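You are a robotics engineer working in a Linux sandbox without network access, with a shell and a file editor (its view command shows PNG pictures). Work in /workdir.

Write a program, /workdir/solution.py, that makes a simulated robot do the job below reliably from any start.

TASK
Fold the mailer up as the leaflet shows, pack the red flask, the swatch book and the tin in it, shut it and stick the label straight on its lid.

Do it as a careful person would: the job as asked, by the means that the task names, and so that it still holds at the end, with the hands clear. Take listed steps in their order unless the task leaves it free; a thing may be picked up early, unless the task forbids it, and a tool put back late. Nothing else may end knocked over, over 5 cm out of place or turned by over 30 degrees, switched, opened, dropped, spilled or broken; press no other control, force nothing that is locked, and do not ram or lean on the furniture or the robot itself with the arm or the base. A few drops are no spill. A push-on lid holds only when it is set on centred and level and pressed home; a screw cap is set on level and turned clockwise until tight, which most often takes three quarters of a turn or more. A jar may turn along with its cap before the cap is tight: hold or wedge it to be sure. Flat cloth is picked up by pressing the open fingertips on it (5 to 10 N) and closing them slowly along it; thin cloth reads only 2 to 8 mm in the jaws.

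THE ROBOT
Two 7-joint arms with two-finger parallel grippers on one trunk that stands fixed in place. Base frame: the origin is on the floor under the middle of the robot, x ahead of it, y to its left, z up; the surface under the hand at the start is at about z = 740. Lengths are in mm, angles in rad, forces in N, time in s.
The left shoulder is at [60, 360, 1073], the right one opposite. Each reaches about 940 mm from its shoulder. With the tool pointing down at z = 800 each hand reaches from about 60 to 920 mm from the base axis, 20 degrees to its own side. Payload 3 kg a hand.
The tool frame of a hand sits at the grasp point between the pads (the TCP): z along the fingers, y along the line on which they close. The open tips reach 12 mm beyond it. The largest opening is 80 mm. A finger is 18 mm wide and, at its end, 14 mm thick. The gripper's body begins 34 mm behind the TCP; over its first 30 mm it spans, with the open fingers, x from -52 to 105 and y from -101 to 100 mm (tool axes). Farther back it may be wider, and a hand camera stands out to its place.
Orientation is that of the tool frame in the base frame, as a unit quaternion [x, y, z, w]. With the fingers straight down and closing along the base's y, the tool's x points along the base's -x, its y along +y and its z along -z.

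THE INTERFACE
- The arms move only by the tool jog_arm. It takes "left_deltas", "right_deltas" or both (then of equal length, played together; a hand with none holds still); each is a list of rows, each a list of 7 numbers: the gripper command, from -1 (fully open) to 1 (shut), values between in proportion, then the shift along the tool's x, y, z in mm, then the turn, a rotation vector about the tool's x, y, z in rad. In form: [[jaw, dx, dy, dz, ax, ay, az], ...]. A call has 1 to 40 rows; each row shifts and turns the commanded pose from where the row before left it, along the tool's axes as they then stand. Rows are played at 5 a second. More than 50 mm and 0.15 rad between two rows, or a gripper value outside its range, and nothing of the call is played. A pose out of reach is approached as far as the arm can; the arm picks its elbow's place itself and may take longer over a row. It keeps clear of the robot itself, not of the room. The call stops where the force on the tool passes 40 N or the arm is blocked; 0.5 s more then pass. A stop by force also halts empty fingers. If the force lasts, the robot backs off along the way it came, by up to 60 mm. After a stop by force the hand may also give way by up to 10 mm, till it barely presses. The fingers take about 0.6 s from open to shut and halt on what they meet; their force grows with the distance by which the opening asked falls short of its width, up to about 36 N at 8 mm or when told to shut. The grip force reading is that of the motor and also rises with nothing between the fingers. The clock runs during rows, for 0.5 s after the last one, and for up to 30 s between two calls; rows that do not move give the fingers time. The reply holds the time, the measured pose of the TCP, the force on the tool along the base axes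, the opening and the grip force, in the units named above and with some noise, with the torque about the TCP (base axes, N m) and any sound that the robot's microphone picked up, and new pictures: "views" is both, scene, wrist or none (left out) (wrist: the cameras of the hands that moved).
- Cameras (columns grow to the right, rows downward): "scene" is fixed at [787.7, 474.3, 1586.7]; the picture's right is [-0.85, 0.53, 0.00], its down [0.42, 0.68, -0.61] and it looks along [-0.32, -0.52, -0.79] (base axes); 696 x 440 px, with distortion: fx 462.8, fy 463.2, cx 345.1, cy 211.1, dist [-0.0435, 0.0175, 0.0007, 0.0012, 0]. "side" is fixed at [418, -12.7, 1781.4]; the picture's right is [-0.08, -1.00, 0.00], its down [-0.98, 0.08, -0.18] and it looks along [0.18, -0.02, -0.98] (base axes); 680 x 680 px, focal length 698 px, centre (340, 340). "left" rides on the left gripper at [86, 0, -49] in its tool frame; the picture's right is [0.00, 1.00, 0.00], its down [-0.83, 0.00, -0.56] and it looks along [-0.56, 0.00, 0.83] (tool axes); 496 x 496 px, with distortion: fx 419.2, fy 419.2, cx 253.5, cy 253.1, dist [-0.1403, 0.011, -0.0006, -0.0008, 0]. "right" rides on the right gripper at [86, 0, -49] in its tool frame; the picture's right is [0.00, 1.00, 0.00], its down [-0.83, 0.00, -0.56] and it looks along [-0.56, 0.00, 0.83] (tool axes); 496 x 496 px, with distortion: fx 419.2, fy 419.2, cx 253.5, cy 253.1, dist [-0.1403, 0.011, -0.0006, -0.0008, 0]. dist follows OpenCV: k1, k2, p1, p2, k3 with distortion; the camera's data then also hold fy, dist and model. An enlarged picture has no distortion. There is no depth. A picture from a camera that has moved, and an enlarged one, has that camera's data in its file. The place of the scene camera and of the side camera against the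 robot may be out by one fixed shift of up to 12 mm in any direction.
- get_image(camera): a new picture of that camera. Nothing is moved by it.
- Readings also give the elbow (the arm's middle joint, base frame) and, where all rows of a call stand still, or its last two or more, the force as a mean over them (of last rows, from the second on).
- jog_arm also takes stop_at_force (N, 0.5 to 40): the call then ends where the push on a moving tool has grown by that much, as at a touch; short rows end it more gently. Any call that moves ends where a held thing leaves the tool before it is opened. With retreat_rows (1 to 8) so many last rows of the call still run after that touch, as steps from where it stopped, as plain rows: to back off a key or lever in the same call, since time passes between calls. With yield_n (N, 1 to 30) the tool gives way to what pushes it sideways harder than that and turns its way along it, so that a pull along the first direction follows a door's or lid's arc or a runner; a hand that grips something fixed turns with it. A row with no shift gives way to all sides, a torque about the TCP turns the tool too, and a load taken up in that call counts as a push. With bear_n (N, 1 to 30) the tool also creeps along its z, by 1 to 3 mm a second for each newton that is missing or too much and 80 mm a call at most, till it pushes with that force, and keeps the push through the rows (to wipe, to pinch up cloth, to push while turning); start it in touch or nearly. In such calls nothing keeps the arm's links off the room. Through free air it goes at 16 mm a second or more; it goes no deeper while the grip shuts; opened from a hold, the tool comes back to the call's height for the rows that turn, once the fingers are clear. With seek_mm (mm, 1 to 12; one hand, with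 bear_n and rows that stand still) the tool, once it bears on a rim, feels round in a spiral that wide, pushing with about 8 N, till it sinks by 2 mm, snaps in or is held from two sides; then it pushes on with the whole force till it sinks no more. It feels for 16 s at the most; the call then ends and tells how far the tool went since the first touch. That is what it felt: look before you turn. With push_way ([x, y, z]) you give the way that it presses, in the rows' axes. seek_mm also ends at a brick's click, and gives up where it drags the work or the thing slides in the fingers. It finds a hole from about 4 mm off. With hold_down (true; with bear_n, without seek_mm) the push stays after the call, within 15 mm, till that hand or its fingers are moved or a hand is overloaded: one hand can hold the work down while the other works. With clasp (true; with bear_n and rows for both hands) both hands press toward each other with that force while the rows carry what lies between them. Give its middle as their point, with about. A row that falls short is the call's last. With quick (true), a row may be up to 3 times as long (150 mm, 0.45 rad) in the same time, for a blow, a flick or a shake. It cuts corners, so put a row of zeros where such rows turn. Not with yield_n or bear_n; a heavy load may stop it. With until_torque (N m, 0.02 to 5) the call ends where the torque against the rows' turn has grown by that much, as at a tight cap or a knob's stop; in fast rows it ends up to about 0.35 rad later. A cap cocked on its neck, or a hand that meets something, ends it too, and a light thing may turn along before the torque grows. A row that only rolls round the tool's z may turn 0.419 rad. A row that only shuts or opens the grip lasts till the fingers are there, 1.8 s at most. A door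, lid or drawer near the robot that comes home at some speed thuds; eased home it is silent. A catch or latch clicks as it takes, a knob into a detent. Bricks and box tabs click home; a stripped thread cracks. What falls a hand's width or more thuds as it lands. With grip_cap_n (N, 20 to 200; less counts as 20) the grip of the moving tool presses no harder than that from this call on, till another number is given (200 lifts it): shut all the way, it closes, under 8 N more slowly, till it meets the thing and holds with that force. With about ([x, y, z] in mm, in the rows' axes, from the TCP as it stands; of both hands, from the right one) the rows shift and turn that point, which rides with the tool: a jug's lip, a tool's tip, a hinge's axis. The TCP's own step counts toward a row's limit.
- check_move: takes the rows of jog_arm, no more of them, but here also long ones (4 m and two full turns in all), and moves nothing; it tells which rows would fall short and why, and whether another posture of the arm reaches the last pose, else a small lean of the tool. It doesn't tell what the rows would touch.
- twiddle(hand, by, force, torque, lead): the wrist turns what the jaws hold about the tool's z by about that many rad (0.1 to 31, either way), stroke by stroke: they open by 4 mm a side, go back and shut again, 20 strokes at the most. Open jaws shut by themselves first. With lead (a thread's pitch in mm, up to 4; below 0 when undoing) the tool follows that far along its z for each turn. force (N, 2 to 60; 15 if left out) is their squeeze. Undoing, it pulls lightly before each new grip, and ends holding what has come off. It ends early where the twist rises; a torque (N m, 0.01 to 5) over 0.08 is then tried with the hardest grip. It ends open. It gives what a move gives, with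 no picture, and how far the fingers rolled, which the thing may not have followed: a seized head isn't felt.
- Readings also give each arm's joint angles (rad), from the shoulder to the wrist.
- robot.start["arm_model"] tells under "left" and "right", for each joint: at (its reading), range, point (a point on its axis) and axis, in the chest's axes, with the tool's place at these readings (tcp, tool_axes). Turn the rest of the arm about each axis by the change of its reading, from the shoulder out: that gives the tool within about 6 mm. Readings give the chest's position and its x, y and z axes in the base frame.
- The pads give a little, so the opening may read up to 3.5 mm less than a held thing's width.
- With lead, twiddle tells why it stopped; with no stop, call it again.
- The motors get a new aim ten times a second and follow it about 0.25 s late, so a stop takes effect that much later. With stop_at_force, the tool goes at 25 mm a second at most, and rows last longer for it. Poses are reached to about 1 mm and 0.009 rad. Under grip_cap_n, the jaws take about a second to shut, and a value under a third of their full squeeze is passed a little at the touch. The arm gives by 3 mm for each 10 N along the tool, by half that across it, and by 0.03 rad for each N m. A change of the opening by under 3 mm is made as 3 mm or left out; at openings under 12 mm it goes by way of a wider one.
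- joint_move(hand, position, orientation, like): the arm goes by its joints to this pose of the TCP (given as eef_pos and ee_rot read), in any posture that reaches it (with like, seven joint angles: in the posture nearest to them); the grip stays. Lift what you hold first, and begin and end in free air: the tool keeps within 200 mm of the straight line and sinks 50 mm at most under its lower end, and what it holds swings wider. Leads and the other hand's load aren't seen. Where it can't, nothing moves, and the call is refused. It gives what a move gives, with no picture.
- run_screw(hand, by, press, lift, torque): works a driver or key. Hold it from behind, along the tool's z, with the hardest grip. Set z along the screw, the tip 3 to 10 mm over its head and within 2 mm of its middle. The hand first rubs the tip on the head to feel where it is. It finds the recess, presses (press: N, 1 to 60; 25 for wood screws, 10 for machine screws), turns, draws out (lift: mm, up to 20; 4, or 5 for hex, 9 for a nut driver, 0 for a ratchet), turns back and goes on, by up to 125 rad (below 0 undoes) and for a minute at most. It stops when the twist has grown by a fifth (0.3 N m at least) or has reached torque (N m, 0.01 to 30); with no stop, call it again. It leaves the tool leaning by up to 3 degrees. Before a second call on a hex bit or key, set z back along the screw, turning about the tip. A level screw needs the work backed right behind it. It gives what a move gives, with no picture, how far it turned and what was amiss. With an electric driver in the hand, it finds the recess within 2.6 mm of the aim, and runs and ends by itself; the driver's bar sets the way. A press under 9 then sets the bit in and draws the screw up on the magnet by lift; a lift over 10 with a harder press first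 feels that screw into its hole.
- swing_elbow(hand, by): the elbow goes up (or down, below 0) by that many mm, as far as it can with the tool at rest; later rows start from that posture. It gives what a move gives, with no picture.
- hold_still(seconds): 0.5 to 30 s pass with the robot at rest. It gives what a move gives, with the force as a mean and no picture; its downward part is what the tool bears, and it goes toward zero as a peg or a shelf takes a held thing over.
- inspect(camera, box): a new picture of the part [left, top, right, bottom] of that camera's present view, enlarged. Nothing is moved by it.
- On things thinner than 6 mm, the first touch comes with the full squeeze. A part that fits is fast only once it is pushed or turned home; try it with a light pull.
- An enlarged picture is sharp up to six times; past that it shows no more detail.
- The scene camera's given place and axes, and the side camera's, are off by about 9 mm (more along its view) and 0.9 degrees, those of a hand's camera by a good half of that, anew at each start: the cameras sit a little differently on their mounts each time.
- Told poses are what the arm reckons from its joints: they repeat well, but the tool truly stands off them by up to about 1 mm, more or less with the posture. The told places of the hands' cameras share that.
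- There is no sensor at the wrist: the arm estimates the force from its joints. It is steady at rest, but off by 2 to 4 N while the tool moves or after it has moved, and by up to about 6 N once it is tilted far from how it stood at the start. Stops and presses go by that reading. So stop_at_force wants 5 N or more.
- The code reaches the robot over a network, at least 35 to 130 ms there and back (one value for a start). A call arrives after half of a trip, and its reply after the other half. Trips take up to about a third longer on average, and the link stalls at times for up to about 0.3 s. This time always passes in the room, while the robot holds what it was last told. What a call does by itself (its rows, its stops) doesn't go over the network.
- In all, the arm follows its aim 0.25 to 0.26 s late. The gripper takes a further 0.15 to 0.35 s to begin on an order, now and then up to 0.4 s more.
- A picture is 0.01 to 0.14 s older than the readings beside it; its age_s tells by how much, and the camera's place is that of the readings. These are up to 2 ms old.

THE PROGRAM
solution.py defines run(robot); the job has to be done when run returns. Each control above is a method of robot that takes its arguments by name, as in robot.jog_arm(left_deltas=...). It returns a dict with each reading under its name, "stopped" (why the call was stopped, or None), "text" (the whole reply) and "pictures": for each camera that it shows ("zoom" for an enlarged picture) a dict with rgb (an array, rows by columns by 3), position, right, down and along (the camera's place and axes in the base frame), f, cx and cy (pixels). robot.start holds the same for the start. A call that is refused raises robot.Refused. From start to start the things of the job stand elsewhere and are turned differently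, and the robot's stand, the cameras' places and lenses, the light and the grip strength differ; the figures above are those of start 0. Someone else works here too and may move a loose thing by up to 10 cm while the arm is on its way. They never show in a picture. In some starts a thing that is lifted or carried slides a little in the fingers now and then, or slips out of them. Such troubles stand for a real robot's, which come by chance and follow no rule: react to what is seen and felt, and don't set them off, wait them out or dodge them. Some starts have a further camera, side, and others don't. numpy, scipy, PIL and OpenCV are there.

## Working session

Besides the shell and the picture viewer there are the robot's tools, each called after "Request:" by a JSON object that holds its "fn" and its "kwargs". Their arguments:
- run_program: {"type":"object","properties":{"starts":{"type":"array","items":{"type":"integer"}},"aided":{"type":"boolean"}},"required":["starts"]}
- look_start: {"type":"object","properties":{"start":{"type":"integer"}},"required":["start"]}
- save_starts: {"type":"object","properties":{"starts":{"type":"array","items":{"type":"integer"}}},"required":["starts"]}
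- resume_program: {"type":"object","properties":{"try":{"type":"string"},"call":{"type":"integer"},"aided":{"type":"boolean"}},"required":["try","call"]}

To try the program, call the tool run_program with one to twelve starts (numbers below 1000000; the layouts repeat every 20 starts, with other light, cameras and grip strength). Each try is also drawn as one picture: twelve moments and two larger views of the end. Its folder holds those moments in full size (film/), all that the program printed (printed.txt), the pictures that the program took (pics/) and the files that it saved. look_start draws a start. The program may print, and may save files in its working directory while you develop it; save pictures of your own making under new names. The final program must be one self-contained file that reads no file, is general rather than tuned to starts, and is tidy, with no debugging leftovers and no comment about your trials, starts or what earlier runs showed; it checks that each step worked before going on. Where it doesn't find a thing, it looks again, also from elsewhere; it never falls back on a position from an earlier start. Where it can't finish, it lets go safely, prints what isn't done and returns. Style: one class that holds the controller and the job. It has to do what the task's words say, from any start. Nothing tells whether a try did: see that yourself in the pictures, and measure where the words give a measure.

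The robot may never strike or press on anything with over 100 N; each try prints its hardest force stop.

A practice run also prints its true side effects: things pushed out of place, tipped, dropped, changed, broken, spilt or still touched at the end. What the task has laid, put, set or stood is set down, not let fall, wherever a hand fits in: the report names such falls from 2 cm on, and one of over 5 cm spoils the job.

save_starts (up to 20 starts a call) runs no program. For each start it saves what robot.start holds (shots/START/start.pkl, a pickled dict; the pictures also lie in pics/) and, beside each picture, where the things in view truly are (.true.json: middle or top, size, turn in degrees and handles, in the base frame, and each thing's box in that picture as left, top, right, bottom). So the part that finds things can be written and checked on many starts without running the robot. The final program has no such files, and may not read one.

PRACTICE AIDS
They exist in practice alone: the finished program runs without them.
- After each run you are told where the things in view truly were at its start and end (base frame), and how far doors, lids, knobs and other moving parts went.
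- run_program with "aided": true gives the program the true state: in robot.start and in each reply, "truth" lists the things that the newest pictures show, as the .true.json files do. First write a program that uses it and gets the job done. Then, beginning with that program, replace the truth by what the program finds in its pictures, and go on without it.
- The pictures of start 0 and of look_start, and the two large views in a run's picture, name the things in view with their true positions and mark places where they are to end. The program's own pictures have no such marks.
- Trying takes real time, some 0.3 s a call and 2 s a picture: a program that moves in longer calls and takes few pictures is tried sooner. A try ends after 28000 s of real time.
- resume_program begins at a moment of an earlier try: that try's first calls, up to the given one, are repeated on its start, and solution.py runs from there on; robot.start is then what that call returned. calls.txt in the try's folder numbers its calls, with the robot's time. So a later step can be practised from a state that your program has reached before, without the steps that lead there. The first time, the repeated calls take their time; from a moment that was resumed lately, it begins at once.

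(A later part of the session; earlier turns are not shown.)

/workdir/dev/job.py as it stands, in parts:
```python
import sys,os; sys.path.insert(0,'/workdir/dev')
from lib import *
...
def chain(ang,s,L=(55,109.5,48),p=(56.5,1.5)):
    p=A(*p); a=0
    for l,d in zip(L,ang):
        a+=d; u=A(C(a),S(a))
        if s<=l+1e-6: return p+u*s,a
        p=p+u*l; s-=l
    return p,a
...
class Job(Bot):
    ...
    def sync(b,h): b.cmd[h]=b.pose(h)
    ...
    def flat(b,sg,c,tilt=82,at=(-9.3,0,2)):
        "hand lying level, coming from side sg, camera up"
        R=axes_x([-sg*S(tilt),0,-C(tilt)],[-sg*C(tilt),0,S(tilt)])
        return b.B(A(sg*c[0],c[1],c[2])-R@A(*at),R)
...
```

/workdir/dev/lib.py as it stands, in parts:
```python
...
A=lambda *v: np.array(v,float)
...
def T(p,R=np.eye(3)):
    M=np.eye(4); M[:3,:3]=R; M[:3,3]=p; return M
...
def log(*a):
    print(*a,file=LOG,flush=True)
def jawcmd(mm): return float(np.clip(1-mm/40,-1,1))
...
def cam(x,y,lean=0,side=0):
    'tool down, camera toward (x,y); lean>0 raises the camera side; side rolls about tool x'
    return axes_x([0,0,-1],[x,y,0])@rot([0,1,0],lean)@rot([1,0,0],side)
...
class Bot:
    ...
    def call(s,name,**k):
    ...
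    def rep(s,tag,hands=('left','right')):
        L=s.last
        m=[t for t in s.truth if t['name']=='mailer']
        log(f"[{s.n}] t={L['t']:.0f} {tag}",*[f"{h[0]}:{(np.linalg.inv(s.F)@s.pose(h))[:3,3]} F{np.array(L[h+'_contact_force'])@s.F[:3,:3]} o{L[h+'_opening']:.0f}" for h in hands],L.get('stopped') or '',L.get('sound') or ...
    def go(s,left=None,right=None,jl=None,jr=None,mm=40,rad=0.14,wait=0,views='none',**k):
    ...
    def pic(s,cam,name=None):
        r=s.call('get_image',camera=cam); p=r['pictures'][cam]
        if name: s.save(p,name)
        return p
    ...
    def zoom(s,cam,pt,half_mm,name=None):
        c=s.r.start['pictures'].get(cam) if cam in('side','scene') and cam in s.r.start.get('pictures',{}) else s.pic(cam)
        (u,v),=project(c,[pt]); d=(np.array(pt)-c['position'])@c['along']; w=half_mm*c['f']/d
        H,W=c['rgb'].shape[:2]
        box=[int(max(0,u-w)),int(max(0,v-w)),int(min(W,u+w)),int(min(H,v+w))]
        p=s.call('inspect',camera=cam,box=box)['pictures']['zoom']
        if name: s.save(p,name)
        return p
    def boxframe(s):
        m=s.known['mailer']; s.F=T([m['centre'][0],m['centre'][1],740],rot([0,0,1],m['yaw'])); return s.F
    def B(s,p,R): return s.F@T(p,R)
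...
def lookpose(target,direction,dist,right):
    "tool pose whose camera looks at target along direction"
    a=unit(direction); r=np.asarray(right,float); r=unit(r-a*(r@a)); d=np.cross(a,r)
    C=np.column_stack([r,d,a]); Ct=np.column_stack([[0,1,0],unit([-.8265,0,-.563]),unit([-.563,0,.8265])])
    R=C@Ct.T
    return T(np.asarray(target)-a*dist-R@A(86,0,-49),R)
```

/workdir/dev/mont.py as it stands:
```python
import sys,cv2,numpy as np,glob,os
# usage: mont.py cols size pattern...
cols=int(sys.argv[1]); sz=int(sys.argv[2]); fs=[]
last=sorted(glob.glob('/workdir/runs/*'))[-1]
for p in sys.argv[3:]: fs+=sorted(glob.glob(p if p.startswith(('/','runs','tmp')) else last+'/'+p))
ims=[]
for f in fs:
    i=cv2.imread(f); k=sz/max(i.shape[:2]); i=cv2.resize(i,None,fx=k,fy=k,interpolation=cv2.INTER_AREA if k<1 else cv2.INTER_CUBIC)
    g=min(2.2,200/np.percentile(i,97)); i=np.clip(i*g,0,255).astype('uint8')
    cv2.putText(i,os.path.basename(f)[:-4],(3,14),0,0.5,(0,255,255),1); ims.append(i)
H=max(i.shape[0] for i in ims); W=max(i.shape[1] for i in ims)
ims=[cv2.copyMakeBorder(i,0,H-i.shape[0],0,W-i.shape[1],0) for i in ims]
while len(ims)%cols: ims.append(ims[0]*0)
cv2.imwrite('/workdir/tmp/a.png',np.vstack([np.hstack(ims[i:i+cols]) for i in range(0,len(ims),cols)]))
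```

View /workdir/tmp/a.png

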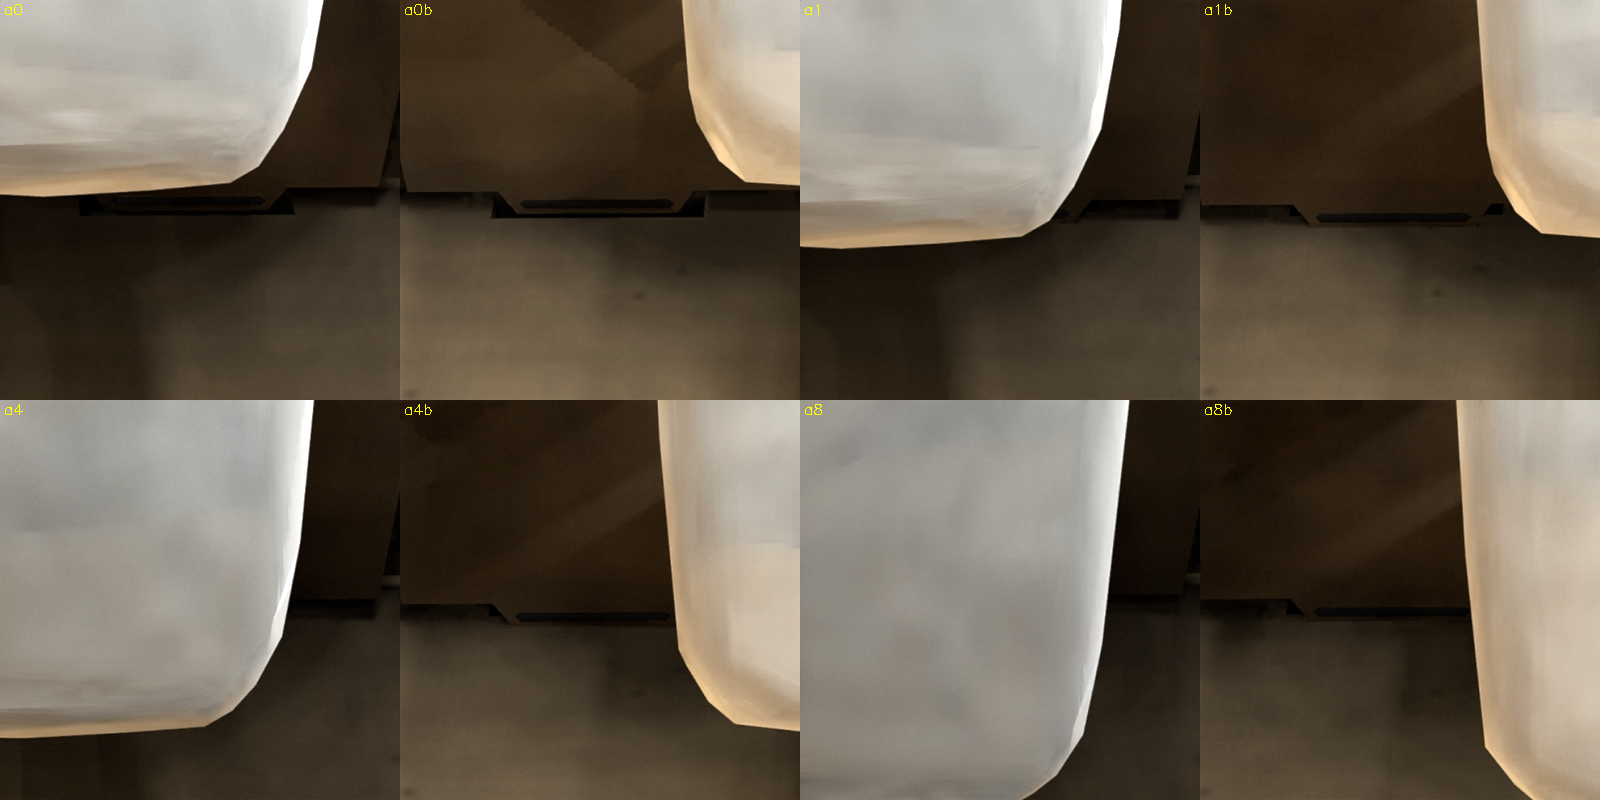

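```bash
cd /workdir; cat > solution.py <<'E'
import sys,os; sys.path.insert(0,'/workdir/dev')
from job import *
@job
def run(b):
    b.boxframe(); B=b.B; b.jaw['right']=jawcmd(20)
    b.strict=False
    R=cam(0,-1); V='both'
    def z(n): b.zoom('left',B((86,30,4),np.eye(3))[:3,3],22,n)
    P=lambda z,x=88.5:B((x,-6,z),R)
    for w in (11.5,10.5,9.5):
        b.go(right=[P(30)],jr=20,mm=4,wait=3)
        b.go(right=[P(30)],jr=w,wait=5,views=V); b.rep(f'w{w}',['right']); log(b.last['right_opening'],b.last['right_finger_force'])
        b.go(right=[P(20)],mm=2,wait=2,views=V); b.rep('press',['right']); z(f'a{w}')
    b.go(jr=20,wait=5,views=V); b.rep('open',['right'])
    b.go(right=[P(80)],jr=30,wait=2,views=V); b.rep('up',['right'])
E
```

```text
(no output)
```

Request:
{"fn": "resume_program", "kwargs": {"try": "047_start18", "call": 112, "aided": true}}

```text
start 18: the program ran to its end; ended at 327 s after 19 calls; force stops 0; side effects: proof box left front ear is still touched; proof box left back ear is still touched; proof box right side is still touched; proof box right inner is still touched; picture: runs/057_start18/film.png
truly, at the start (base frame, mm): mailer middle [542.0, 18.0, 742.0], turned -149.0 degrees; red flask middle [513.0, 276.0, 749.0], turned 25.0 degrees; mailer inside top [544.0, 15.0, 743.0], turned -149.0 degrees; swatch book middle [590.0, 340.0, 748.0], turned 2.0 degrees; tin middle [415.0, 385.0, 749.0], turned -53.0 degrees; label middle [451.0, -357.0, 815.0], turned -65.0 degrees; mailer tuck flap middle [667.0, -192.0, 741.0], turned to 0.0 degrees (shut 90.0, open 0.0); mailer lid middle [627.0, -125.0, 742.0], turned to 0.0 degrees (shut 90.0, open 0.0); mailer left lid wing middle [715.0, -74.0, 742.0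], turned to 0.0 degrees (shut 90.0, open 0.0); mailer right lid wing middle [540.0, -178.0, 742.0], turned to -0.0 degrees (shut 90.0, open 0.0); mailer back wall middle [585.0, -54.0, 742.0], turned to -0.1 degrees (shut 90.0, open 0.0); mailer left front ear middle [598.0, 148.0, 742.0], turned to -0.0 degrees (shut 90.0, open 0.0); label feeder middle [491.0, -338.0, 777.0], turned -65.0 degrees; mailer left back ear middle [683.0, 6.0, 742.0], turned to -0.0 degrees (shut 90.0, open 0.0); mailer right back ear middle [486.0, -112.0, 742.0], turned to -0.0 degrees (shut 90.0, open 0.0); mailer leaflet middle [882.0, 18.0, 873.0], turned -90.0 degrees
truly, at the end (base frame, mm): mailer middle [541.0, 64.0, 752.0], turned -90.0 degrees; red flask middle [467.0, 297.0, 749.0], turned -10.0 degrees; mailer inside top [545.0, 64.0, 753.0], turned -90.0 degrees; label middle [451.0, -357.0, 815.0], turned -65.0 degrees; mailer right wall top middle [541.0, -29.0, 819.0], turned to 49.7 degrees (shut 90.0, open 0.0); mailer right inner wall middle [541.0, -4.0, 807.0], turned to 76.9 degrees (shut 90.0, open 0.0); mailer right outer wall middle [541.0, -30.0, 790.0], turned to 80.3 degrees (shut 90.0, open 0.0); mailer right front ear middle [510.0, -22.0, 787.0], turned to 89.0 degrees (shut 90.0, open 0.0); mailer left front ear middle [510.0, 162.0, 767.0], turned to 78.3 degrees (shut 90.0, open 0.0); mailer left back ear middle [576.0, 164.0, 768.0], turned to 71.9 degrees (shut 90.0, open 0.0); mailer right back ear middle [574.0, -23.0, 788.0], turned to 88.5 degrees (shut 90.0, open 0.0); mailer left outer wall middle [542.0, 185.0, 741.0], turned to 6.3 degrees (shut 90.0, open 0.0); mailer left lid wing middle [614.0, 177.0, 849.0], turned to -0.0 degrees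 (shut 90.0, open 0.0); mailer right lid wing middle [613.0, -25.0, 872.0], turned to -0.2 degrees (shut 90.0, open 0.0); mailer left inner wall middle [542.0, 246.0, 742.0], turned to 0.0 degrees (shut 90.0, open 0.0); mailer front wall middle [485.0, 68.0, 779.0], turned to 90.9 degrees (shut 90.0, open 0.0)
truly, parts that move: mailer tuck flap turns from 90 (shut) to 0 (open) degrees: 0 at the start, 0 to 0 on the way, 0 at the end; mailer lid turns from 90 (shut) to 0 (open) degrees: 0 at the start, 0 to 0 on the way, 0 at the end; mailer left lid wing turns from 90 (shut) to 0 (open) degrees: 0 at the start, 0 to 0 on the way, -0 at the end; mailer right lid wing turns from 90 (shut) to 0 (open) degrees: -0 at the start, -0.3 to -0 on the way, -0.2 at the end; mailer back wall turns from 90 (shut) to 0 (open) degrees: -0.1 at the start, -0.1 to 91.6 on the way, 91 at the end; mailer left front ear turns from 90 (shut) to 0 (open) degrees: -0 at the start, -0 to 87.2 on the way, 78.3 at the end; mailer left back ear turns from 90 (shut) to 0 (open) degrees: -0 at the start, -0 to 78.4 on the way, 71.9 at the end; mailer right back ear turns from 90 (shut) to 0 (open) degrees: -0 at the start, -0 to 89.6 on the way, 88.5 at the end
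```

```bash
cd /workdir; dev/L 250;  python3 dev/mont.py 3 400 "runs/057_start18/a*.png"
```

```text
/workdir/runs/057_start18
[2] t=305 w11.5 r:[88.5 -5.4 30. ] F[ 0.7 -1.1  0.5] o13   | bw=92 fw=92 lbe=78 lfe=85 rfe=90 riw=104 row=90 rwt=71 ([542.0, 71.0, 742.0], -90.0, 0)
13.2 4.9
[3] t=307 press r:[88.3 -4.9 26. ] F[ 1.1 -0.  12. ] o13   | bw=92 fw=92 lbe=78 lfe=86 rfe=90 riw=104 row=90 rwt=70 ([542.0, 71.0, 741.0], -90.0, 0)
  !! call 7 stopped in row 3 (right hand): the held thing left the tool; the commanded pose is now the measured one
[8] t=313 w10.5 r:[89.2 -5.7 29.7] F[-0.7 -0.8 -0.1] o11   | bw=92 fw=92 lbe=78 lfe=85 rbe=90 rfe=90 riw=109 row=90 rwt=69 ([542.0, 71.0, 742.0], -90.0, 0)
10.6 1.4
[9] t=315 press r:[89.3 -5.1 25.9] F[ 2.  -4.8 13.4] o11   | bw=92 fw=92 lbe=78 lfe=85 rbe=90 rfe=90 riw=109 row=90 rwt=70 ([542.0, 71.0, 741.0], -90.0, 0)
  !! call 13 stopped in row 2 (right hand): the held thing left the tool; the commanded pose is now the measured one
[14] t=321 w9.5 r:[88.4 -5.5 30.1] F[ 2.1 -1.2 -1. ] o10   | bw=92 fw=92 lbe=78 lfe=87 low=1 rbe=90 rfe=90 riw=110 row=90 rwt=69 ([542.0, 72.0, 743.0], -90.0, 1)
10.1 2.4
[15] t=323 press r:[87.9 -5.  25.8] F[ 4.7 -2.1 12.7] o10   | bw=92 fw=92 lbe=78 lfe=87 rbe=90 rfe=90 riw=110 row=90 rwt=69 ([542.0, 73.0, 741.0], -90.0, 0)
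[18] t=326 open r:[87.5 -5.2 26.2] F[ 1.3 -1.6  1.2] o20   | bw=91 fw=92 lbe=78 lfe=86 rbe=90 rfe=90 riw=102 row=89 rwt=68 ([542.0, 72.0, 741.0], -90.0, 0)
[19] t=327 up r:[88.9 -6.2 79.8] F[ 1.4 -1.5  1.1] o31   | fw=91 lbe=72 lfe=78 low=6 rbe=88 rfe=89 riw=77 row=80 rwt=50 ([541.0, 64.0, 752.0], -90.0, 6)
```

```bash
cd /workdir; cat > solution.py <<'E'
import sys,os; sys.path.insert(0,'/workdir/dev')
from job import *
@job
def run(b):
    b.boxframe(); B=b.B; b.jaw['right']=jawcmd(20)
    b.strict=False
    R=cam(0,-1); V='both'
    def z(n): b.zoom('left',B((86,30,4),np.eye(3))[:3,3],22,n)
    P=lambda z,x=89.2:B((x,-6,z),R)
    b.go(right=[P(30)],jr=10.5,wait=5,views=V); b.rep(f'w',['right']); log(b.last['right_opening'],b.last['right_finger_force'])
    for zz in (20,16,13,11,9.5,8):
        r=b.r.jog_arm(right_deltas=[[b.jaw['right'],0,0,d,0,0,0] for d in [({20:10,16:4,13:3,11:2}.get(zz,1.5))/5]*5+[0,0]],views=V); b.last.update(r); b.truth=r['truth']; b.rep(f'press {r["stopped"]}',['right'])
        if r['stopped']: break
    z('a0'); b.sync('right')
    b.go(jr=30,wait=5,views=V); b.rep('open',['right'])
    b.go(right=[P(80)],jr=30,wait=2,views=V); b.rep('up',['right'])
    b.go(left=T((0,0,60))@b.cmd['left'],jl=80)
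    b.go(left=lookpose(B((-87,30,3),np.eye(3))[:3,3],b.F[:3,:3]@A(-.2,0,-1),130,b.F[:3,:3]@A(0,1,0)))
    b.zoom('left',B((-87,30,3),np.eye(3))[:3,3],18,'a1')
    b.go(left=lookpose(B((-208,30,3),np.eye(3))[:3,3],b.F[:3,:3]@A(-.2,0,-1),130,b.F[:3,:3]@A(0,1,0)))
    b.zoom('left',B((-208,30,3),np.eye(3))[:3,3],18,'a2')
E
```

```text
(no output)
```

Request:
{"fn": "resume_program", "kwargs": {"try": "047_start18", "call": 112, "aided": true}}

```text
start 18: the program crashed; ended at 326 s after 18 calls; force stops 1, the hardest at 42 N; side effects: proof box right inner is still touched; proof box left dust is still touched; picture: runs/058_start18/film.png
truly, at the start (base frame, mm): mailer middle [542.0, 18.0, 742.0], turned -149.0 degrees; red flask middle [513.0, 276.0, 749.0], turned 25.0 degrees; mailer inside top [544.0, 15.0, 743.0], turned -149.0 degrees; swatch book middle [590.0, 340.0, 748.0], turned 2.0 degrees; tin middle [415.0, 385.0, 749.0], turned -53.0 degrees; label middle [451.0, -357.0, 815.0], turned -65.0 degrees; mailer tuck flap middle [667.0, -192.0, 741.0], turned to 0.0 degrees (shut 90.0, open 0.0); mailer lid middle [627.0, -125.0, 742.0], turned to 0.0 degrees (shut 90.0, open 0.0); mailer left lid wing middle [715.0, -74.0, 742.0], turned to 0.0 degrees (shut 90.0, open 0.0); mailer right lid wing middle [540.0, -178.0, 742.0], turned to -0.0 degrees (shut 90.0, open 0.0); mailer back wall middle [585.0, -54.0, 742.0], turned to -0.1 degrees (shut 90.0, open 0.0); mailer left front ear middle [598.0, 148.0, 742.0], turned to -0.0 degrees (shut 90.0, open 0.0); label feeder middle [491.0, -338.0, 777.0], turned -65.0 degrees; mailer left back ear middle [683.0, 6.0, 742.0], turned to -0.0 degrees (shut 90.0, open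 0.0); mailer right back ear middle [486.0, -112.0, 742.0], turned to -0.0 degrees (shut 90.0, open 0.0); mailer leaflet middle [882.0, 18.0, 873.0], turned -90.0 degrees
truly, at the end (base frame, mm): mailer middle [574.0, 43.0, 742.0], turned -122.0 degrees; red flask middle [467.0, 297.0, 749.0], turned -10.0 degrees; mailer inside top [578.0, 40.0, 743.0], turned -122.0 degrees; swatch book middle [574.0, 343.0, 748.0], turned -14.0 degrees; label middle [451.0, -357.0, 815.0], turned -65.0 degrees; mailer right inner wall middle [520.0, -43.0, 799.0], turned to 67.5 degrees (shut 90.0, open 0.0); mailer left front ear middle [593.0, 140.0, 771.0], turned to 83.1 degrees (shut 90.0, open 0.0); mailer right front ear middle [493.0, -18.0, 771.0], turned to 80.0 degrees (shut 90.0, open 0.0); mailer right wall top middle [506.0, -65.0, 788.0], turned to 45.0 degrees (shut 90.0, open 0.0); mailer right back ear middle [559.0, -59.0, 774.0], turned to 81.3 degrees (shut 90.0, open 0.0); mailer right outer wall middle [515.0, -51.0, 763.0], turned to 51.2 degrees (shut 90.0, open 0.0); mailer front wall middle [523.0, 75.0, 768.0], turned to 80.8 degrees (shut 90.0, open 0.0); mailer left outer wall middle [639.0, 145.0, 742.0], turned to 0.0 degrees (shut 90.0, open 0.0); mailer left back ear middle [661.0, 101.0, 774.0], turned to 76.6 degrees (shut 90.0, open 0.0); mailer back wall middle [630.0, 8.0, 768.0], turned to 71.7 degrees (shut 90.0, open 0.0); mailer right lid wing middle [607.0, -99.0, 841.0], turned to -0.2 degrees (shut 90.0, open 0.0)
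truly, parts that move: mailer tuck flap turns from 90 (shut) to 0 (open) degrees: 0 at the start, 0 to 0 on the way, 0 at the end; mailer lid turns from 90 (shut) to 0 (open) degrees: 0 at the start, -13.7 to 0 on the way, -13.7 at the end; mailer left lid wing turns from 90 (shut) to 0 (open) degrees: 0 at the start, -1.5 to 0.8 on the way, -1.5 at the end; mailer right lid wing turns from 90 (shut) to 0 (open) degrees: -0 at the start, -0.3 to -0 on the way, -0.2 at the end; mailer back wall turns from 90 (shut) to 0 (open) degrees: -0.1 at the start, -0.1 to 91.6 on the way, 71.7 at the end; mailer left front ear turns from 90 (shut) to 0 (open) degrees: -0 at the start, -0 to 86.6 on the way, 83.1 at the end; mailer left back ear turns from 90 (shut) to 0 (open) degrees: -0 at the start, -0 to 79.4 on the way, 76.6 at the end; mailer right back ear turns from 90 (shut) to 0 (open) degrees: -0 at the start, -0 to 89.5 on the way, 81.3 at the end
Traceback (most recent call last):
  File "/workdir/dev/job.py", line 130, in run
    try: f(b)
         ~^^^
  File "solution.py", line 21, in run
    b.zoom('left',B((-208,30,3),np.eye(3))[:3,3],18,'a2')
    ~~~~~~^^^^^^^^^^^^^^^^^^^^^^^^^^^^^^^^^^^^^^^^^^^^^^^
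  File "/workdir/dev/lib.py", line 105, in zoom
    p=s.call('inspect',camera=cam,box=box)['pictures']['zoom']
      ~~~~~~^^^^^^^^^^^^^^^^^^^^^^^^^^^^^^
  File "/workdir/dev/lib.py", line 43, in call
    r=getattr(s.r,name)(**k); s.n+=1
Refused: 608 is not a number from 0 to 496
```

```bash
cd /workdir; dev/L 250;  python3 dev/mont.py 3 500 "runs/058_start18/a*.png"
```

```text
/workdir/runs/058_start18
[1] t=304 w r:[88.5 -6.4 30.3] F[-2.3 -3.2 -0.4] o11   | bw=92 fw=92 lbe=79 lfe=86 rfe=90 riw=108 row=90 rwt=70 ([542.0, 72.0, 742.0], -90.0, 0)
10.9 3.6
[1] t=306 press None r:[88.6 -4.9 25.7] F[ 0.4 -4.3 12.9] o11   | bw=92 fw=92 lbe=79 lfe=86 rfe=90 riw=108 row=90 rwt=70 ([542.0, 72.0, 741.0], -90.0, 0)
[1] t=308 press None r:[88.6 -4.7 25.5] F[ 3.8 -6.2 22.3] o11   | bw=92 fw=92 lbe=79 lfe=86 rfe=90 riw=108 row=90 rwt=70 ([542.0, 72.0, 741.0], -90.0, 0)
[1] t=310 press None r:[88.5 -4.6 25.5] F[ 5.8 -8.2 29.1] o11   | bw=92 fw=92 lbe=79 lfe=87 rfe=90 riw=108 row=90 rwt=70 ([542.0, 72.0, 741.0], -90.0, 0)
[1] t=312 press None r:[88.4 -4.4 25.5] F[ 7.3 -9.8 33.7] o11   | bw=92 fw=92 lbe=79 lfe=87 rfe=90 riw=108 row=90 rwt=70 ([542.0, 72.0, 741.0], -90.0, 0)
[1] t=314 press None r:[88.6 -4.1 25.7] F[  7.7 -10.4  36.4] o11   | bw=92 fw=92 lbe=79 lfe=87 rfe=90 riw=108 row=90 rwt=70 ([542.0, 72.0, 741.0], -90.0, 0)
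[1] t=315 press stopped in row 3 (right hand): the force on the tool passed its limit at 42 N (the readings are from after the stop); the commanded pose is now the measured one r:[89.4 -3.1 25.9] F[ 1.7 -2.   4.1] o11 stopped in row 3 (right hand): t
[4] t=318 open r:[89.4 -3.1 26.3] F[-0.6 -1.2  1.8] o30   | bw=92 fw=92 lbe=79 lfe=86 rbe=90 rfe=90 riw=98 row=89 rwt=68 ([543.0, 71.0, 741.0], -90.0, 0)
[5] t=319 up r:[88.4 -6.8 78.7] F[ 1.3 -0.2 -0.4] o30   | fw=92 lbe=76 lfe=83 low=6 rbe=89 rfe=89 riw=76 row=80 rwt=49 ([542.0, 66.0, 751.0], -90.0, 6)
  ?? off left 40.7 ['left hand out of reach, approached as far as the arm can: row 15 (row 15: the arm would meet the other arm; short by 2.0 mm and 0.052 rad)', "left joints allow a turn about the tool's z of: [3.316, 0.0]", 'stops so far: 1, the ha
  ?? off left 104.4 ['left hand out of reach, approached as far as the arm can: row 1 (row 1: the arm would meet the other arm; short by 12.0 mm and 0.14 rad)', "left joints allow a turn about the tool's z of: [3.316, 0.0]", 'stops so far: 1, the har
  File "/workdir/dev/lib.py", line 43, in call
    r=getattr(s.r,name)(**k); s.n+=1
           ~~~~~~~~~~~~^^
Refused: 608 is not a number from 0 to 496
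```

View /workdir/tmp/a.png

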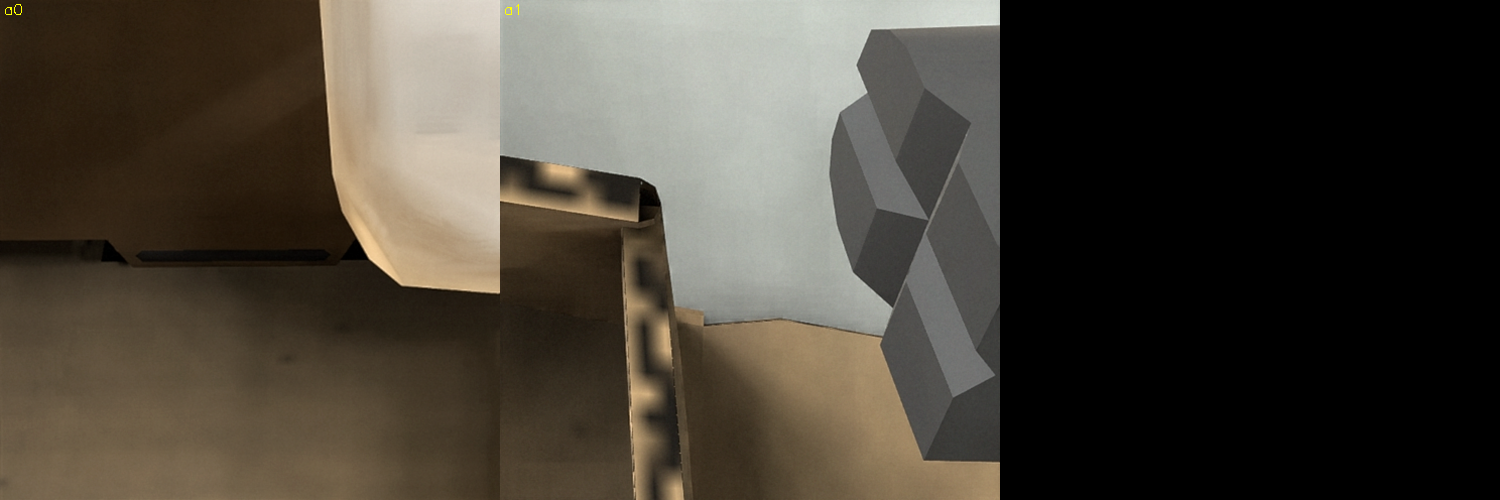

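```bash
cd /workdir; cat > solution.py <<'E'
import sys,os; sys.path.insert(0,'/workdir/dev')
from job import *
@job
def run(b):
    b.boxframe(); B=b.B; b.jaw['right']=jawcmd(20)
    b.strict=False
    R=cam(0,-1); V='both'
    def z(n): b.zoom('left',B((86,30,4),np.eye(3))[:3,3],22,n)
    def tab():
        k={t['name']:t.get('now') for t in b.truth}; a=[k['mailer right '+n] for n in('outer wall','wall top','inner wall')]
        log('   ',a,np.round(chain(a,62+55.7,(55.05,6.9,56),(93.25,1.5))[0],2).tolist(),b.last['right_opening'],b.last['right_finger_force'],b.last['right_contact_force'])
    P=lambda z,x=89.2:B((x,-6,z),R)
    b.go(right=[P(30)],jr=8.5,wait=5,views=V); tab()
    for d in (10,4,3,2,1):
        r=b.call('jog_arm',right_deltas=[[b.jaw['right'],0,0,q,0,0,0] for q in [d/5]*5+[0,0]],views=V); tab()
        if r['stopped']: break
    z('a0')
    for w in (12,0,14,20):
        r=b.call('jog_arm',right_deltas=[[jawcmd(w),0,0,0,0,0,0]]*6,views=V); tab()
    b.sync('right'); b.jaw['right']=jawcmd(20)
    b.go(right=[P(30)],jr=50,wait=5,views=V); tab(); z('a1')
E
```

```text
(no output)
```

Request:
{"fn": "resume_program", "kwargs": {"try": "047_start18", "call": 112, "aided": true}}

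```text
start 18: the program ran to its end; ended at 326 s after 15 calls; force stops 0; side effects: proof box left front ear is still touched; proof box left back ear is still touched; proof box right inner is still touched; proof box right roll is still touched; picture: runs/059_start18/film.png
truly, at the start (base frame, mm): mailer middle [542.0, 18.0, 742.0], turned -149.0 degrees; red flask middle [513.0, 276.0, 749.0], turned 25.0 degrees; mailer inside top [544.0, 15.0, 743.0], turned -149.0 degrees; swatch book middle [590.0, 340.0, 748.0], turned 2.0 degrees; tin middle [415.0, 385.0, 749.0], turned -53.0 degrees; label middle [451.0, -357.0, 815.0], turned -65.0 degrees; mailer tuck flap middle [667.0, -192.0, 741.0], turned to 0.0 degrees (shut 90.0, open 0.0); mailer lid middle [627.0, -125.0, 742.0], turned to 0.0 degrees (shut 90.0, open 0.0); mailer left lid wing middle [715.0, -74.0, 742.0], turned to 0.0 degrees (shut 90.0, open 0.0); mailer right lid wing middle [540.0, -178.0, 742.0], turned to -0.0 degrees (shut 90.0, open 0.0); mailer back wall middle [585.0, -54.0, 742.0], turned to -0.1 degrees (shut 90.0, open 0.0); mailer left front ear middle [598.0, 148.0, 742.0], turned to -0.0 degrees (shut 90.0, open 0.0); label feeder middle [491.0, -338.0, 777.0], turned -65.0 degrees; mailer left back ear middle [683.0, 6.0, 742.0], turned to -0.0 degrees (shut 90.0, open 0.0); mailer right back ear middle [486.0, -112.0, 742.0], turned to -0.0 degrees (shut 90.0, open 0.0); mailer leaflet middle [882.0, 18.0, 873.0], turned -90.0 degrees
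truly, at the end (base frame, mm): mailer middle [542.0, 72.0, 741.0], turned -90.0 degrees; red flask middle [467.0, 297.0, 749.0], turned -10.0 degrees; mailer inside top [546.0, 72.0, 743.0], turned -90.0 degrees; label middle [451.0, -357.0, 815.0], turned -65.0 degrees; mailer right outer wall middle [543.0, -21.0, 769.0], turned to 89.4 degrees (shut 90.0, open 0.0); mailer right inner wall middle [543.0, -4.0, 774.0], turned to 83.4 degrees (shut 90.0, open 0.0); mailer right front ear middle [512.0, -18.0, 767.0], turned to 89.5 degrees (shut 90.0, open 0.0); mailer right wall top middle [543.0, -18.0, 798.0], turned to 72.6 degrees (shut 90.0, open 0.0); mailer left front ear middle [511.0, 163.0, 767.0], turned to 87.3 degrees (shut 90.0, open 0.0); mailer left back ear middle [573.0, 166.0, 767.0], turned to 80.6 degrees (shut 90.0, open 0.0); mailer left outer wall middle [542.0, 193.0, 742.0], turned to 0.3 degrees (shut 90.0, open 0.0); mailer left lid wing middle [607.0, 175.0, 852.0], turned to -0.0 degrees (shut 90.0, open 0.0); mailer front wall middle [487.0, 72.0, 769.0], turned to 91.5 degrees (shut 90.0, open 0.0); mailer left inner wall middle [542.0, 254.0, 742.0], turned to -0.0 degrees (shut 90.0, open 0.0); mailer back wall middle [598.0, 72.0, 769.0], turned to 91.5 degrees (shut 90.0, open 0.0); mailer right lid wing middle [608.0, -30.0, 852.0], turned to -0.2 degrees (shut 90.0, open 0.0)
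truly, parts that move: mailer tuck flap turns from 90 (shut) to 0 (open) degrees: 0 at the start, 0 to 0 on the way, 0 at the end; mailer lid turns from 90 (shut) to 0 (open) degrees: 0 at the start, 0 to 0 on the way, 0 at the end; mailer left lid wing turns from 90 (shut) to 0 (open) degrees: 0 at the start, 0 to 0 on the way, -0 at the end; mailer right lid wing turns from 90 (shut) to 0 (open) degrees: -0 at the start, -0.3 to -0 on the way, -0.2 at the end; mailer back wall turns from 90 (shut) to 0 (open) degrees: -0.1 at the start, -0.1 to 91.6 on the way, 91.5 at the end; mailer left front ear turns from 90 (shut) to 0 (open) degrees: -0 at the start, -0 to 87.3 on the way, 87.3 at the end; mailer left back ear turns from 90 (shut) to 0 (open) degrees: -0 at the start, -0 to 80.7 on the way, 80.6 at the end; mailer right back ear turns from 90 (shut) to 0 (open) degrees: -0 at the start, -0 to 89.6 on the way, 89.5 at the end
```

```bash
cd /workdir; dev/L 250
```

```text
/workdir/runs/059_start18
    [89.9, 69.3, 109.3] [85.44, 3.27] 10.1 6.1 [-2.2, -0.7, -0.6]
    [90.0, 68.7, 111.2] [86.72, 3.31] 9.4 4.4 [-5.2, -4.8, 13.6]
    [90.0, 69.0, 110.6] [86.42, 3.27] 9.5 5.2 [-7.0, -8.3, 23.1]
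    [89.9, 69.6, 109.8] [86.2, 3.22] 9.7 4.5 [-9.5, -10.6, 30.0]
    [89.9, 70.1, 109.2] [86.08, 3.17] 9.8 5.7 [-9.1, -9.6, 33.9]
    [89.9, 70.4, 108.7] [85.88, 3.13] 9.8 5.1 [-10.0, -10.3, 36.3]
    [89.8, 68.8, 108.4] [84.1, 3.39] 12.8 0.6 [-2.5, -0.4, 0.9]
    [90.0, 68.8, 111.2] [86.82, 3.3] 9.1 24.9 [-2.0, -1.6, 2.1]
    [89.7, 68.2, 108.0] [83.16, 3.54] 14.3 0.6 [-3.2, 0.5, 0.3]
    [89.5, 67.4, 105.2] [79.72, 4.03] 20.5 0.5 [-3.3, 0.2, 0.7]
    [89.4, 72.5, 83.5] [64.06, 8.0] 49.6 0.3 [-0.9, -5.7, 24.8]
```

```bash
cd /workdir; cat > solution.py <<'E'
import sys,os; sys.path.insert(0,'/workdir/dev')
from job import *
@job
def run(b):
    b.boxframe(); B=b.B; b.jaw['right']=jawcmd(20)
    b.strict=False
    R=cam(0,-1); V='both'
    def tab(tag):
        b.pic('scene'); 
        k={t['name']:t.get('now') for t in b.known.values()}; a=[k['mailer right '+n] for n in('outer wall','wall top','inner wall')]
        log(tag,a,np.round(chain(a,62+55.7,(55.05,6.9,56),(93.25,1.5))[0],2).tolist(),[k['mailer '+n] for n in('front wall','back wall','right front ear','right back ear')],'z',round(b.last['right_eef_pos'][2]-740,2),b.last['right_opening'],b.last['right_contact_force'],'L',b.last['left_opening'],b.last['left_contact_force'])
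    P=lambda z,x=77:B((x,-6,z),R)
    b.go(right=[(P(31,85),20),(P(31,81),28),(P(31),36)],mm=2,wait=3,views=V); tab('open')
    b.go(left=b.flat(-1,(95,0,49)),jl=47)
    for w in (47,52,56,60,64):
        b.go(jl=w,wait=4,views=V); tab(f'H{w}')
        b.go(right=P(25),mm=2,wait=1); b.last.update(b.call('jog_arm',right_deltas=[[b.jaw['right'],0,0,q,0,0,0] for q in [1.5]*5+[0,0]],views=V)); tab('   press')
        b.call('jog_arm',right_deltas=[[b.jaw['right'],0,0,q,0,0,0] for q in [-3.75]*2]); b.go(right=P(31),mm=3)
E
```

```text
(no output)
```

Request:
{"fn": "resume_program", "kwargs": {"try": "047_start18", "call": 112, "aided": true}}

```text
start 18: the program crashed; ended at 304 s after 2 calls; force stops 0; side effects: proof box left front ear is still touched; proof box left back ear is still touched; proof box right side is still touched; proof box right inner is still touched; picture: runs/060_start18/film.png
truly, at the start (base frame, mm): mailer middle [542.0, 18.0, 742.0], turned -149.0 degrees; red flask middle [513.0, 276.0, 749.0], turned 25.0 degrees; mailer inside top [544.0, 15.0, 743.0], turned -149.0 degrees; swatch book middle [590.0, 340.0, 748.0], turned 2.0 degrees; tin middle [415.0, 385.0, 749.0], turned -53.0 degrees; label middle [451.0, -357.0, 815.0], turned -65.0 degrees; mailer tuck flap middle [667.0, -192.0, 741.0], turned to 0.0 degrees (shut 90.0, open 0.0); mailer lid middle [627.0, -125.0, 742.0], turned to 0.0 degrees (shut 90.0, open 0.0); mailer left lid wing middle [715.0, -74.0, 742.0], turned to 0.0 degrees (shut 90.0, open 0.0); mailer right lid wing middle [540.0, -178.0, 742.0], turned to -0.0 degrees (shut 90.0, open 0.0); mailer back wall middle [585.0, -54.0, 742.0], turned to -0.1 degrees (shut 90.0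, open 0.0); mailer left front ear middle [598.0, 148.0, 742.0], turned to -0.0 degrees (shut 90.0, open 0.0); label feeder middle [491.0, -338.0, 777.0], turned -65.0 degrees; mailer left back ear middle [683.0, 6.0, 742.0], turned to -0.0 degrees (shut 90.0, open 0.0); mailer right back ear middle [486.0, -112.0, 742.0], turned to -0.0 degrees (shut 90.0, open 0.0); mailer leaflet middle [882.0, 18.0, 873.0], turned -90.0 degrees
truly, at the end (base frame, mm): mailer middle [542.0, 71.0, 741.0], turned -90.0 degrees; red flask middle [467.0, 297.0, 749.0], turned -10.0 degrees; mailer inside top [546.0, 71.0, 743.0], turned -90.0 degrees; label middle [451.0, -357.0, 815.0], turned -65.0 degrees; mailer right inner wall middle [542.0, -5.0, 775.0], turned to 84.2 degrees (shut 90.0, open 0.0); mailer right outer wall middle [542.0, -23.0, 769.0], turned to 88.3 degrees (shut 90.0, open 0.0); mailer right front ear middle [511.0, -19.0, 767.0], turned to 89.5 degrees (shut 90.0, open 0.0); mailer right wall top middle [542.0, -20.0, 798.0], turned to 69.1 degrees (shut 90.0, open 0.0); mailer left front ear middle [511.0, 163.0, 767.0], turned to 85.6 degrees (shut 90.0, open 0.0); mailer left back ear middle [573.0, 166.0, 767.0], turned to 78.3 degrees (shut 90.0, open 0.0); mailer left outer wall middle [542.0, 192.0, 742.0], turned to 0.2 degrees (shut 90.0, open 0.0); mailer left lid wing middle [607.0, 173.0, 852.0], turned to -0.0 degrees (shut 90.0, open 0.0); mailer front wall middle [486.0, 71.0, 769.0], turned to 91.7 degrees (shut 90.0, open 0.0); mailer back wall middle [598.0, 71.0, 769.0], turned to 91.6 degrees (shut 90.0, open 0.0); mailer left inner wall middle [542.0, 253.0, 742.0], turned to -0.0 degrees (shut 90.0, open 0.0); mailer right lid wing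 middle [607.0, -31.0, 852.0], turned to -0.3 degrees (shut 90.0, open 0.0)
truly, parts that move: mailer tuck flap turns from 90 (shut) to 0 (open) degrees: 0 at the start, 0 to 0 on the way, 0 at the end; mailer lid turns from 90 (shut) to 0 (open) degrees: 0 at the start, 0 to 0 on the way, 0 at the end; mailer left lid wing turns from 90 (shut) to 0 (open) degrees: 0 at the start, 0 to 0 on the way, -0 at the end; mailer right lid wing turns from 90 (shut) to 0 (open) degrees: -0 at the start, -0.3 to -0 on the way, -0.3 at the end; mailer back wall turns from 90 (shut) to 0 (open) degrees: -0.1 at the start, -0.1 to 91.6 on the way, 91.6 at the end; mailer left front ear turns from 90 (shut) to 0 (open) degrees: -0 at the start, -0 to 85.6 on the way, 85.6 at the end; mailer left back ear turns from 90 (shut) to 0 (open) degrees: -0 at the start, -0 to 78.3 on the way, 78.3 at the end; mailer right back ear turns from 90 (shut) to 0 (open) degrees: -0 at the start, -0 to -0 on the way, -0 at the end
Traceback (most recent call last):
  File "/workdir/dev/job.py", line 130, in run
    try: f(b)
         ~^^^
  File "solution.py", line 13, in run
    b.go(right=[(P(31,85),20),(P(31,81),28),(P(31),36)],mm=2,wait=3,views=V); tab('open')
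                                                                              ~~~^^^^^^^^
  File "solution.py", line 11, in tab
    log(tag,a,np.round(chain(a,62+55.7,(55.05,6.9,56),(93.25,1.5))[0],2).tolist(),[k['mailer '+n] for n in('front wall','back wall','right front ear','right back ear')],'z',round(b.last['right_eef_pos'][2]-740,2),b.last['right_opening'],b.last['right_contact_force'],'L',b.last['left_opening'],b.last['left_contact_force'])
                                                                                   ~^^^^^^^^^^^^^
KeyError: 'mailer right back ear'
```

```bash
cd /workdir; dev/L 250
```

```text
/workdir/runs/060_start18
         ~^^^
  File "solution.py", line 13, in run
    b.go(right=[(P(31,85),20),(P(31,81),28),(P(31),36)],mm=2,wait=3,views=V); tab('open')
                                                                              ~~~^^^^^^^^
  File "solution.py", line 11, in tab
    log(tag,a,np.round(chain(a,62+55.7,(55.05,6.9,56),(93.25,1.5))[0],2).tolist(),[k['mailer '+n] for n in('front wall','back wall','right front ear','right back ear')],'z',round(b.last['right_eef_pos'][2]-740,2),b.last['right_opening'],b.last['right_contact_force'],'L',b.last['left_opening'],b.last['left_contact_force'])
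                                                                                   ~^^^^^^^^^^^^^
KeyError: 'mailer right back ear'
```

```bash
cd /workdir; sed -i "s/\[k\['mailer '+n\] for n/[k.get('mailer '+n) for n/" solution.py
```

```text
(no output)
```

Request:
{"fn": "resume_program", "kwargs": {"try": "047_start18", "call": 112, "aided": true}}

```text
start 18: the program ran to its end; ended at 346 s after 39 calls; force stops 0; side effects: proof box left front ear is still touched; proof box left back ear is still touched; proof box right side is still touched; proof box right inner is still touched; proof box right roll is still touched; picture: runs/061_start18/film.png
truly, at the start (base frame, mm): mailer middle [542.0, 18.0, 742.0], turned -149.0 degrees; red flask middle [513.0, 276.0, 749.0], turned 25.0 degrees; mailer inside top [544.0, 15.0, 743.0], turned -149.0 degrees; swatch book middle [590.0, 340.0, 748.0], turned 2.0 degrees; tin middle [415.0, 385.0, 749.0], turned -53.0 degrees; label middle [451.0, -357.0, 815.0], turned -65.0 degrees; mailer tuck flap middle [667.0, -192.0, 741.0], turned to 0.0 degrees (shut 90.0, open 0.0); mailer lid middle [627.0, -125.0, 742.0], turned to 0.0 degrees (shut 90.0, open 0.0); mailer left lid wing middle [715.0, -74.0, 742.0], turned to 0.0 degrees (shut 90.0, open 0.0); mailer right lid wing middle [540.0, -178.0, 742.0], turned to -0.0 degrees (shut 90.0, open 0.0); mailer back wall middle [585.0, -54.0, 742.0], turned to -0.1 degrees (shut 90.0, open 0.0); mailer left front ear middle [598.0, 148.0, 742.0], turned to -0.0 degrees (shut 90.0, open 0.0); label feeder middle [491.0, -338.0, 777.0], turned -65.0 degrees; mailer left back ear middle [683.0, 6.0, 742.0], turned to -0.0 degrees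 (shut 90.0, open 0.0); mailer right back ear middle [486.0, -112.0, 742.0], turned to -0.0 degrees (shut 90.0, open 0.0); mailer leaflet middle [882.0, 18.0, 873.0], turned -90.0 degrees
truly, at the end (base frame, mm): mailer middle [542.0, 70.0, 744.0], turned -90.0 degrees; red flask middle [467.0, 297.0, 749.0], turned -10.0 degrees; mailer inside top [546.0, 70.0, 746.0], turned -90.0 degrees; label middle [451.0, -357.0, 815.0], turned -65.0 degrees; mailer right inner wall middle [542.0, -4.0, 780.0], turned to 73.4 degrees (shut 90.0, open 0.0); mailer right outer wall middle [542.0, -24.0, 775.0], turned to 87.7 degrees (shut 90.0, open 0.0); mailer right front ear middle [507.0, -19.0, 776.0], turned to 89.1 degrees (shut 90.0, open 0.0); mailer right wall top middle [542.0, -21.0, 803.0], turned to 76.3 degrees (shut 90.0, open 0.0); mailer right back ear middle [577.0, -20.0, 776.0], turned to 89.1 degrees (shut 90.0, open 0.0); mailer left front ear middle [508.0, 163.0, 770.0], turned to 83.5 degrees (shut 90.0, open 0.0); mailer left back ear middle [578.0, 167.0, 770.0], turned to 73.9 degrees (shut 90.0, open 0.0); mailer left outer wall middle [543.0, 191.0, 741.0], turned to 1.7 degrees (shut 90.0, open 0.0); mailer left lid wing middle [623.0, 175.0, 849.0], turned to -0.0 degrees (shut 90.0, open 0.0); mailer front wall middle [483.0, 71.0, 771.0], turned to 83.6 degrees (shut 90.0, open 0.0); mailer back wall middle [602.0, 70.0, 772.0], turned to 83.7 degrees (shut 90.0, open 0.0); mailer left inner wall middle [543.0, 252.0, 742.0], turned to -0.0 degrees (shut 90.0, open 0.0)
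truly, parts that move: mailer tuck flap turns from 90 (shut) to 0 (open) degrees: 0 at the start, 0 to 0 on the way, 0 at the end; mailer lid turns from 90 (shut) to 0 (open) degrees: 0 at the start, 0 to 0 on the way, 0 at the end; mailer left lid wing turns from 90 (shut) to 0 (open) degrees: 0 at the start, 0 to 0 on the way, -0 at the end; mailer right lid wing turns from 90 (shut) to 0 (open) degrees: -0 at the start, -0.3 to -0 on the way, -0.3 at the end; mailer back wall turns from 90 (shut) to 0 (open) degrees: -0.1 at the start, -0.1 to 91.6 on the way, 83.7 at the end; mailer left front ear turns from 90 (shut) to 0 (open) degrees: -0 at the start, -0 to 86.8 on the way, 83.5 at the end; mailer left back ear turns from 90 (shut) to 0 (open) degrees: -0 at the start, -0 to 79.3 on the way, 73.9 at the end; mailer right back ear turns from 90 (shut) to 0 (open) degrees: -0 at the start, -0 to 89.3 on the way, 89.1 at the end
```

```bash
cd /workdir; dev/L 250
```

```text
/workdir/runs/061_start18
open [88.3, 69.1, 84.2] [62.0, 10.14] [91.7, 91.6, 89.5, None] z 31.0 36.0 [-0.3, -2.2, 0.1] L 48.0 [1.3, -2.2, 14.0]
H47 [88.3, 66.6, 81.1] [57.46, 13.23] [91.6, 91.6, 89.5, None] z 31.1 36.1 [0.2, -2.0, -0.1] L 48.0 [-0.4, -1.3, 23.0]
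   press [88.5, 74.0, 75.6] [58.65, 11.28] [91.6, 91.5, 89.5, None] z 25.5 36.6 [-5.4, -4.9, 18.4] L 48.0 [1.0, -1.7, 22.2]
  !! call 10 stopped in row 2 (right hand): the held thing left the tool; the commanded pose is now the measured one
H52 [88.1, 71.6, 77.0] [58.0, 12.32] [87.6, 88.6, 89.3, 89.3] z 30.9 35.8 [-1.0, -1.3, 0.4] L 51.7 [2.8, -2.7, 2.1]
   press [87.9, 85.0, 64.8] [58.63, 10.24] [87.2, 88.9, 89.3, 89.3] z 24.3 37.0 [-3.4, -4.3, 15.1] L 51.7 [3.0, -3.1, 1.9]
  !! call 17 stopped in row 2 (right hand): the held thing left the tool; the commanded pose is now the measured one
H56 [87.2, 73.7, 75.9] [58.89, 12.09] [85.4, 86.5, 89.1, 89.2] z 31.5 36.2 [-1.4, -2.1, -0.8] L 55.6 [3.1, -3.0, 1.7]
   press [87.9, 84.8, 65.2] [58.8, 10.16] [85.4, 86.5, 89.2, 89.2] z 24.4 36.8 [-3.2, -3.0, 13.6] L 55.6 [3.1, -3.2, 2.2]
  !! call 24 stopped in row 2 (right hand): the held thing left the tool; the commanded pose is now the measured one
H60 [87.4, 73.9, 75.9] [59.01, 11.84] [84.3, 84.3, 89.1, 89.1] z 31.0 36.2 [-1.9, -1.1, -0.4] L 59.6 [3.5, -2.9, 1.3]
   press [88.4, 87.9, 61.7] [58.36, 9.7] [84.2, 84.4, 89.3, 89.3] z 23.8 37.0 [-6.0, -4.1, 12.4] L 59.8 [3.2, -3.0, 0.5]
  !! call 31 stopped in row 2 (right hand): the held thing left the tool; the commanded pose is now the measured one
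H64 [87.6, 76.0, 73.8] [58.9, 11.48] [83.9, 84.0, 89.1, 89.1] z 31.4 36.2 [-2.3, -0.6, 0.4] L 63.7 [2.7, -2.8, -0.9]
   press [88.2, 86.5, 63.6] [58.81, 9.73] [83.6, 83.9, 89.2, 89.2] z 24.3 36.6 [-3.9, -2.1, 14.2] L 63.7 [2.4, -2.8, -1.1]
  !! call 38 stopped in row 2 (right hand): the held thing left the tool; the commanded pose is now the measured one
```

```bash
cd /workdir
cat > solution.py <<'E'
import sys,os; sys.path.insert(0,'/workdir/dev')
from job import *
@job
def run(b):
    b.boxframe(); B=b.B; b.jaw['right']=jawcmd(20)
    b.strict=False
    R=cam(0,-1); V='both'
    def tab(tag):
        b.pic('scene'); 
        k={t['name']:t.get('now') for t in b.known.values()}; a=[k['mailer right '+n] for n in('outer wall','wall top','inner wall')]
        log(tag,a,np.round(chain(a,62+55.7,(55.05,6.9,56),(93.25,1.5))[0],2).tolist(),[k.get('mailer '+n) for n in('front wall','back wall','right front ear','right back ear')],'z',round(b.last['right_eef_pos'][2]-740,2),b.last['right_opening'],b.last['right_contact_force'],b.known['mailer']['centre'])
    P=lambda z,x=89.2:B((x,-6,z),R)
    b.go(jl=60,wait=4); b.go(left=b.flat(-1,(95,0,70)),views=V); tab('released')
    b.go(right=[P(30)],jr=9,wait=5,views=V); tab('9')
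    for d in (6,3,3,3,3):
        r=b.call('jog_arm',right_deltas=[[b.jaw['right'],0,0,q,0,0,0] for q in [d/5]*5+[0,0]],views=V); tab('press')
        if r['stopped']: break
    b.call('jog_arm',right_deltas=[[b.jaw['right'],0,0,-3,0,0,0]]*3)
    b.sync('right')
    b.go(jr=40,wait=5,views=V); tab('open')
    b.go(right=[P(90)],wait=5,views=V); tab('up')
E
```

```text
(no output)
```

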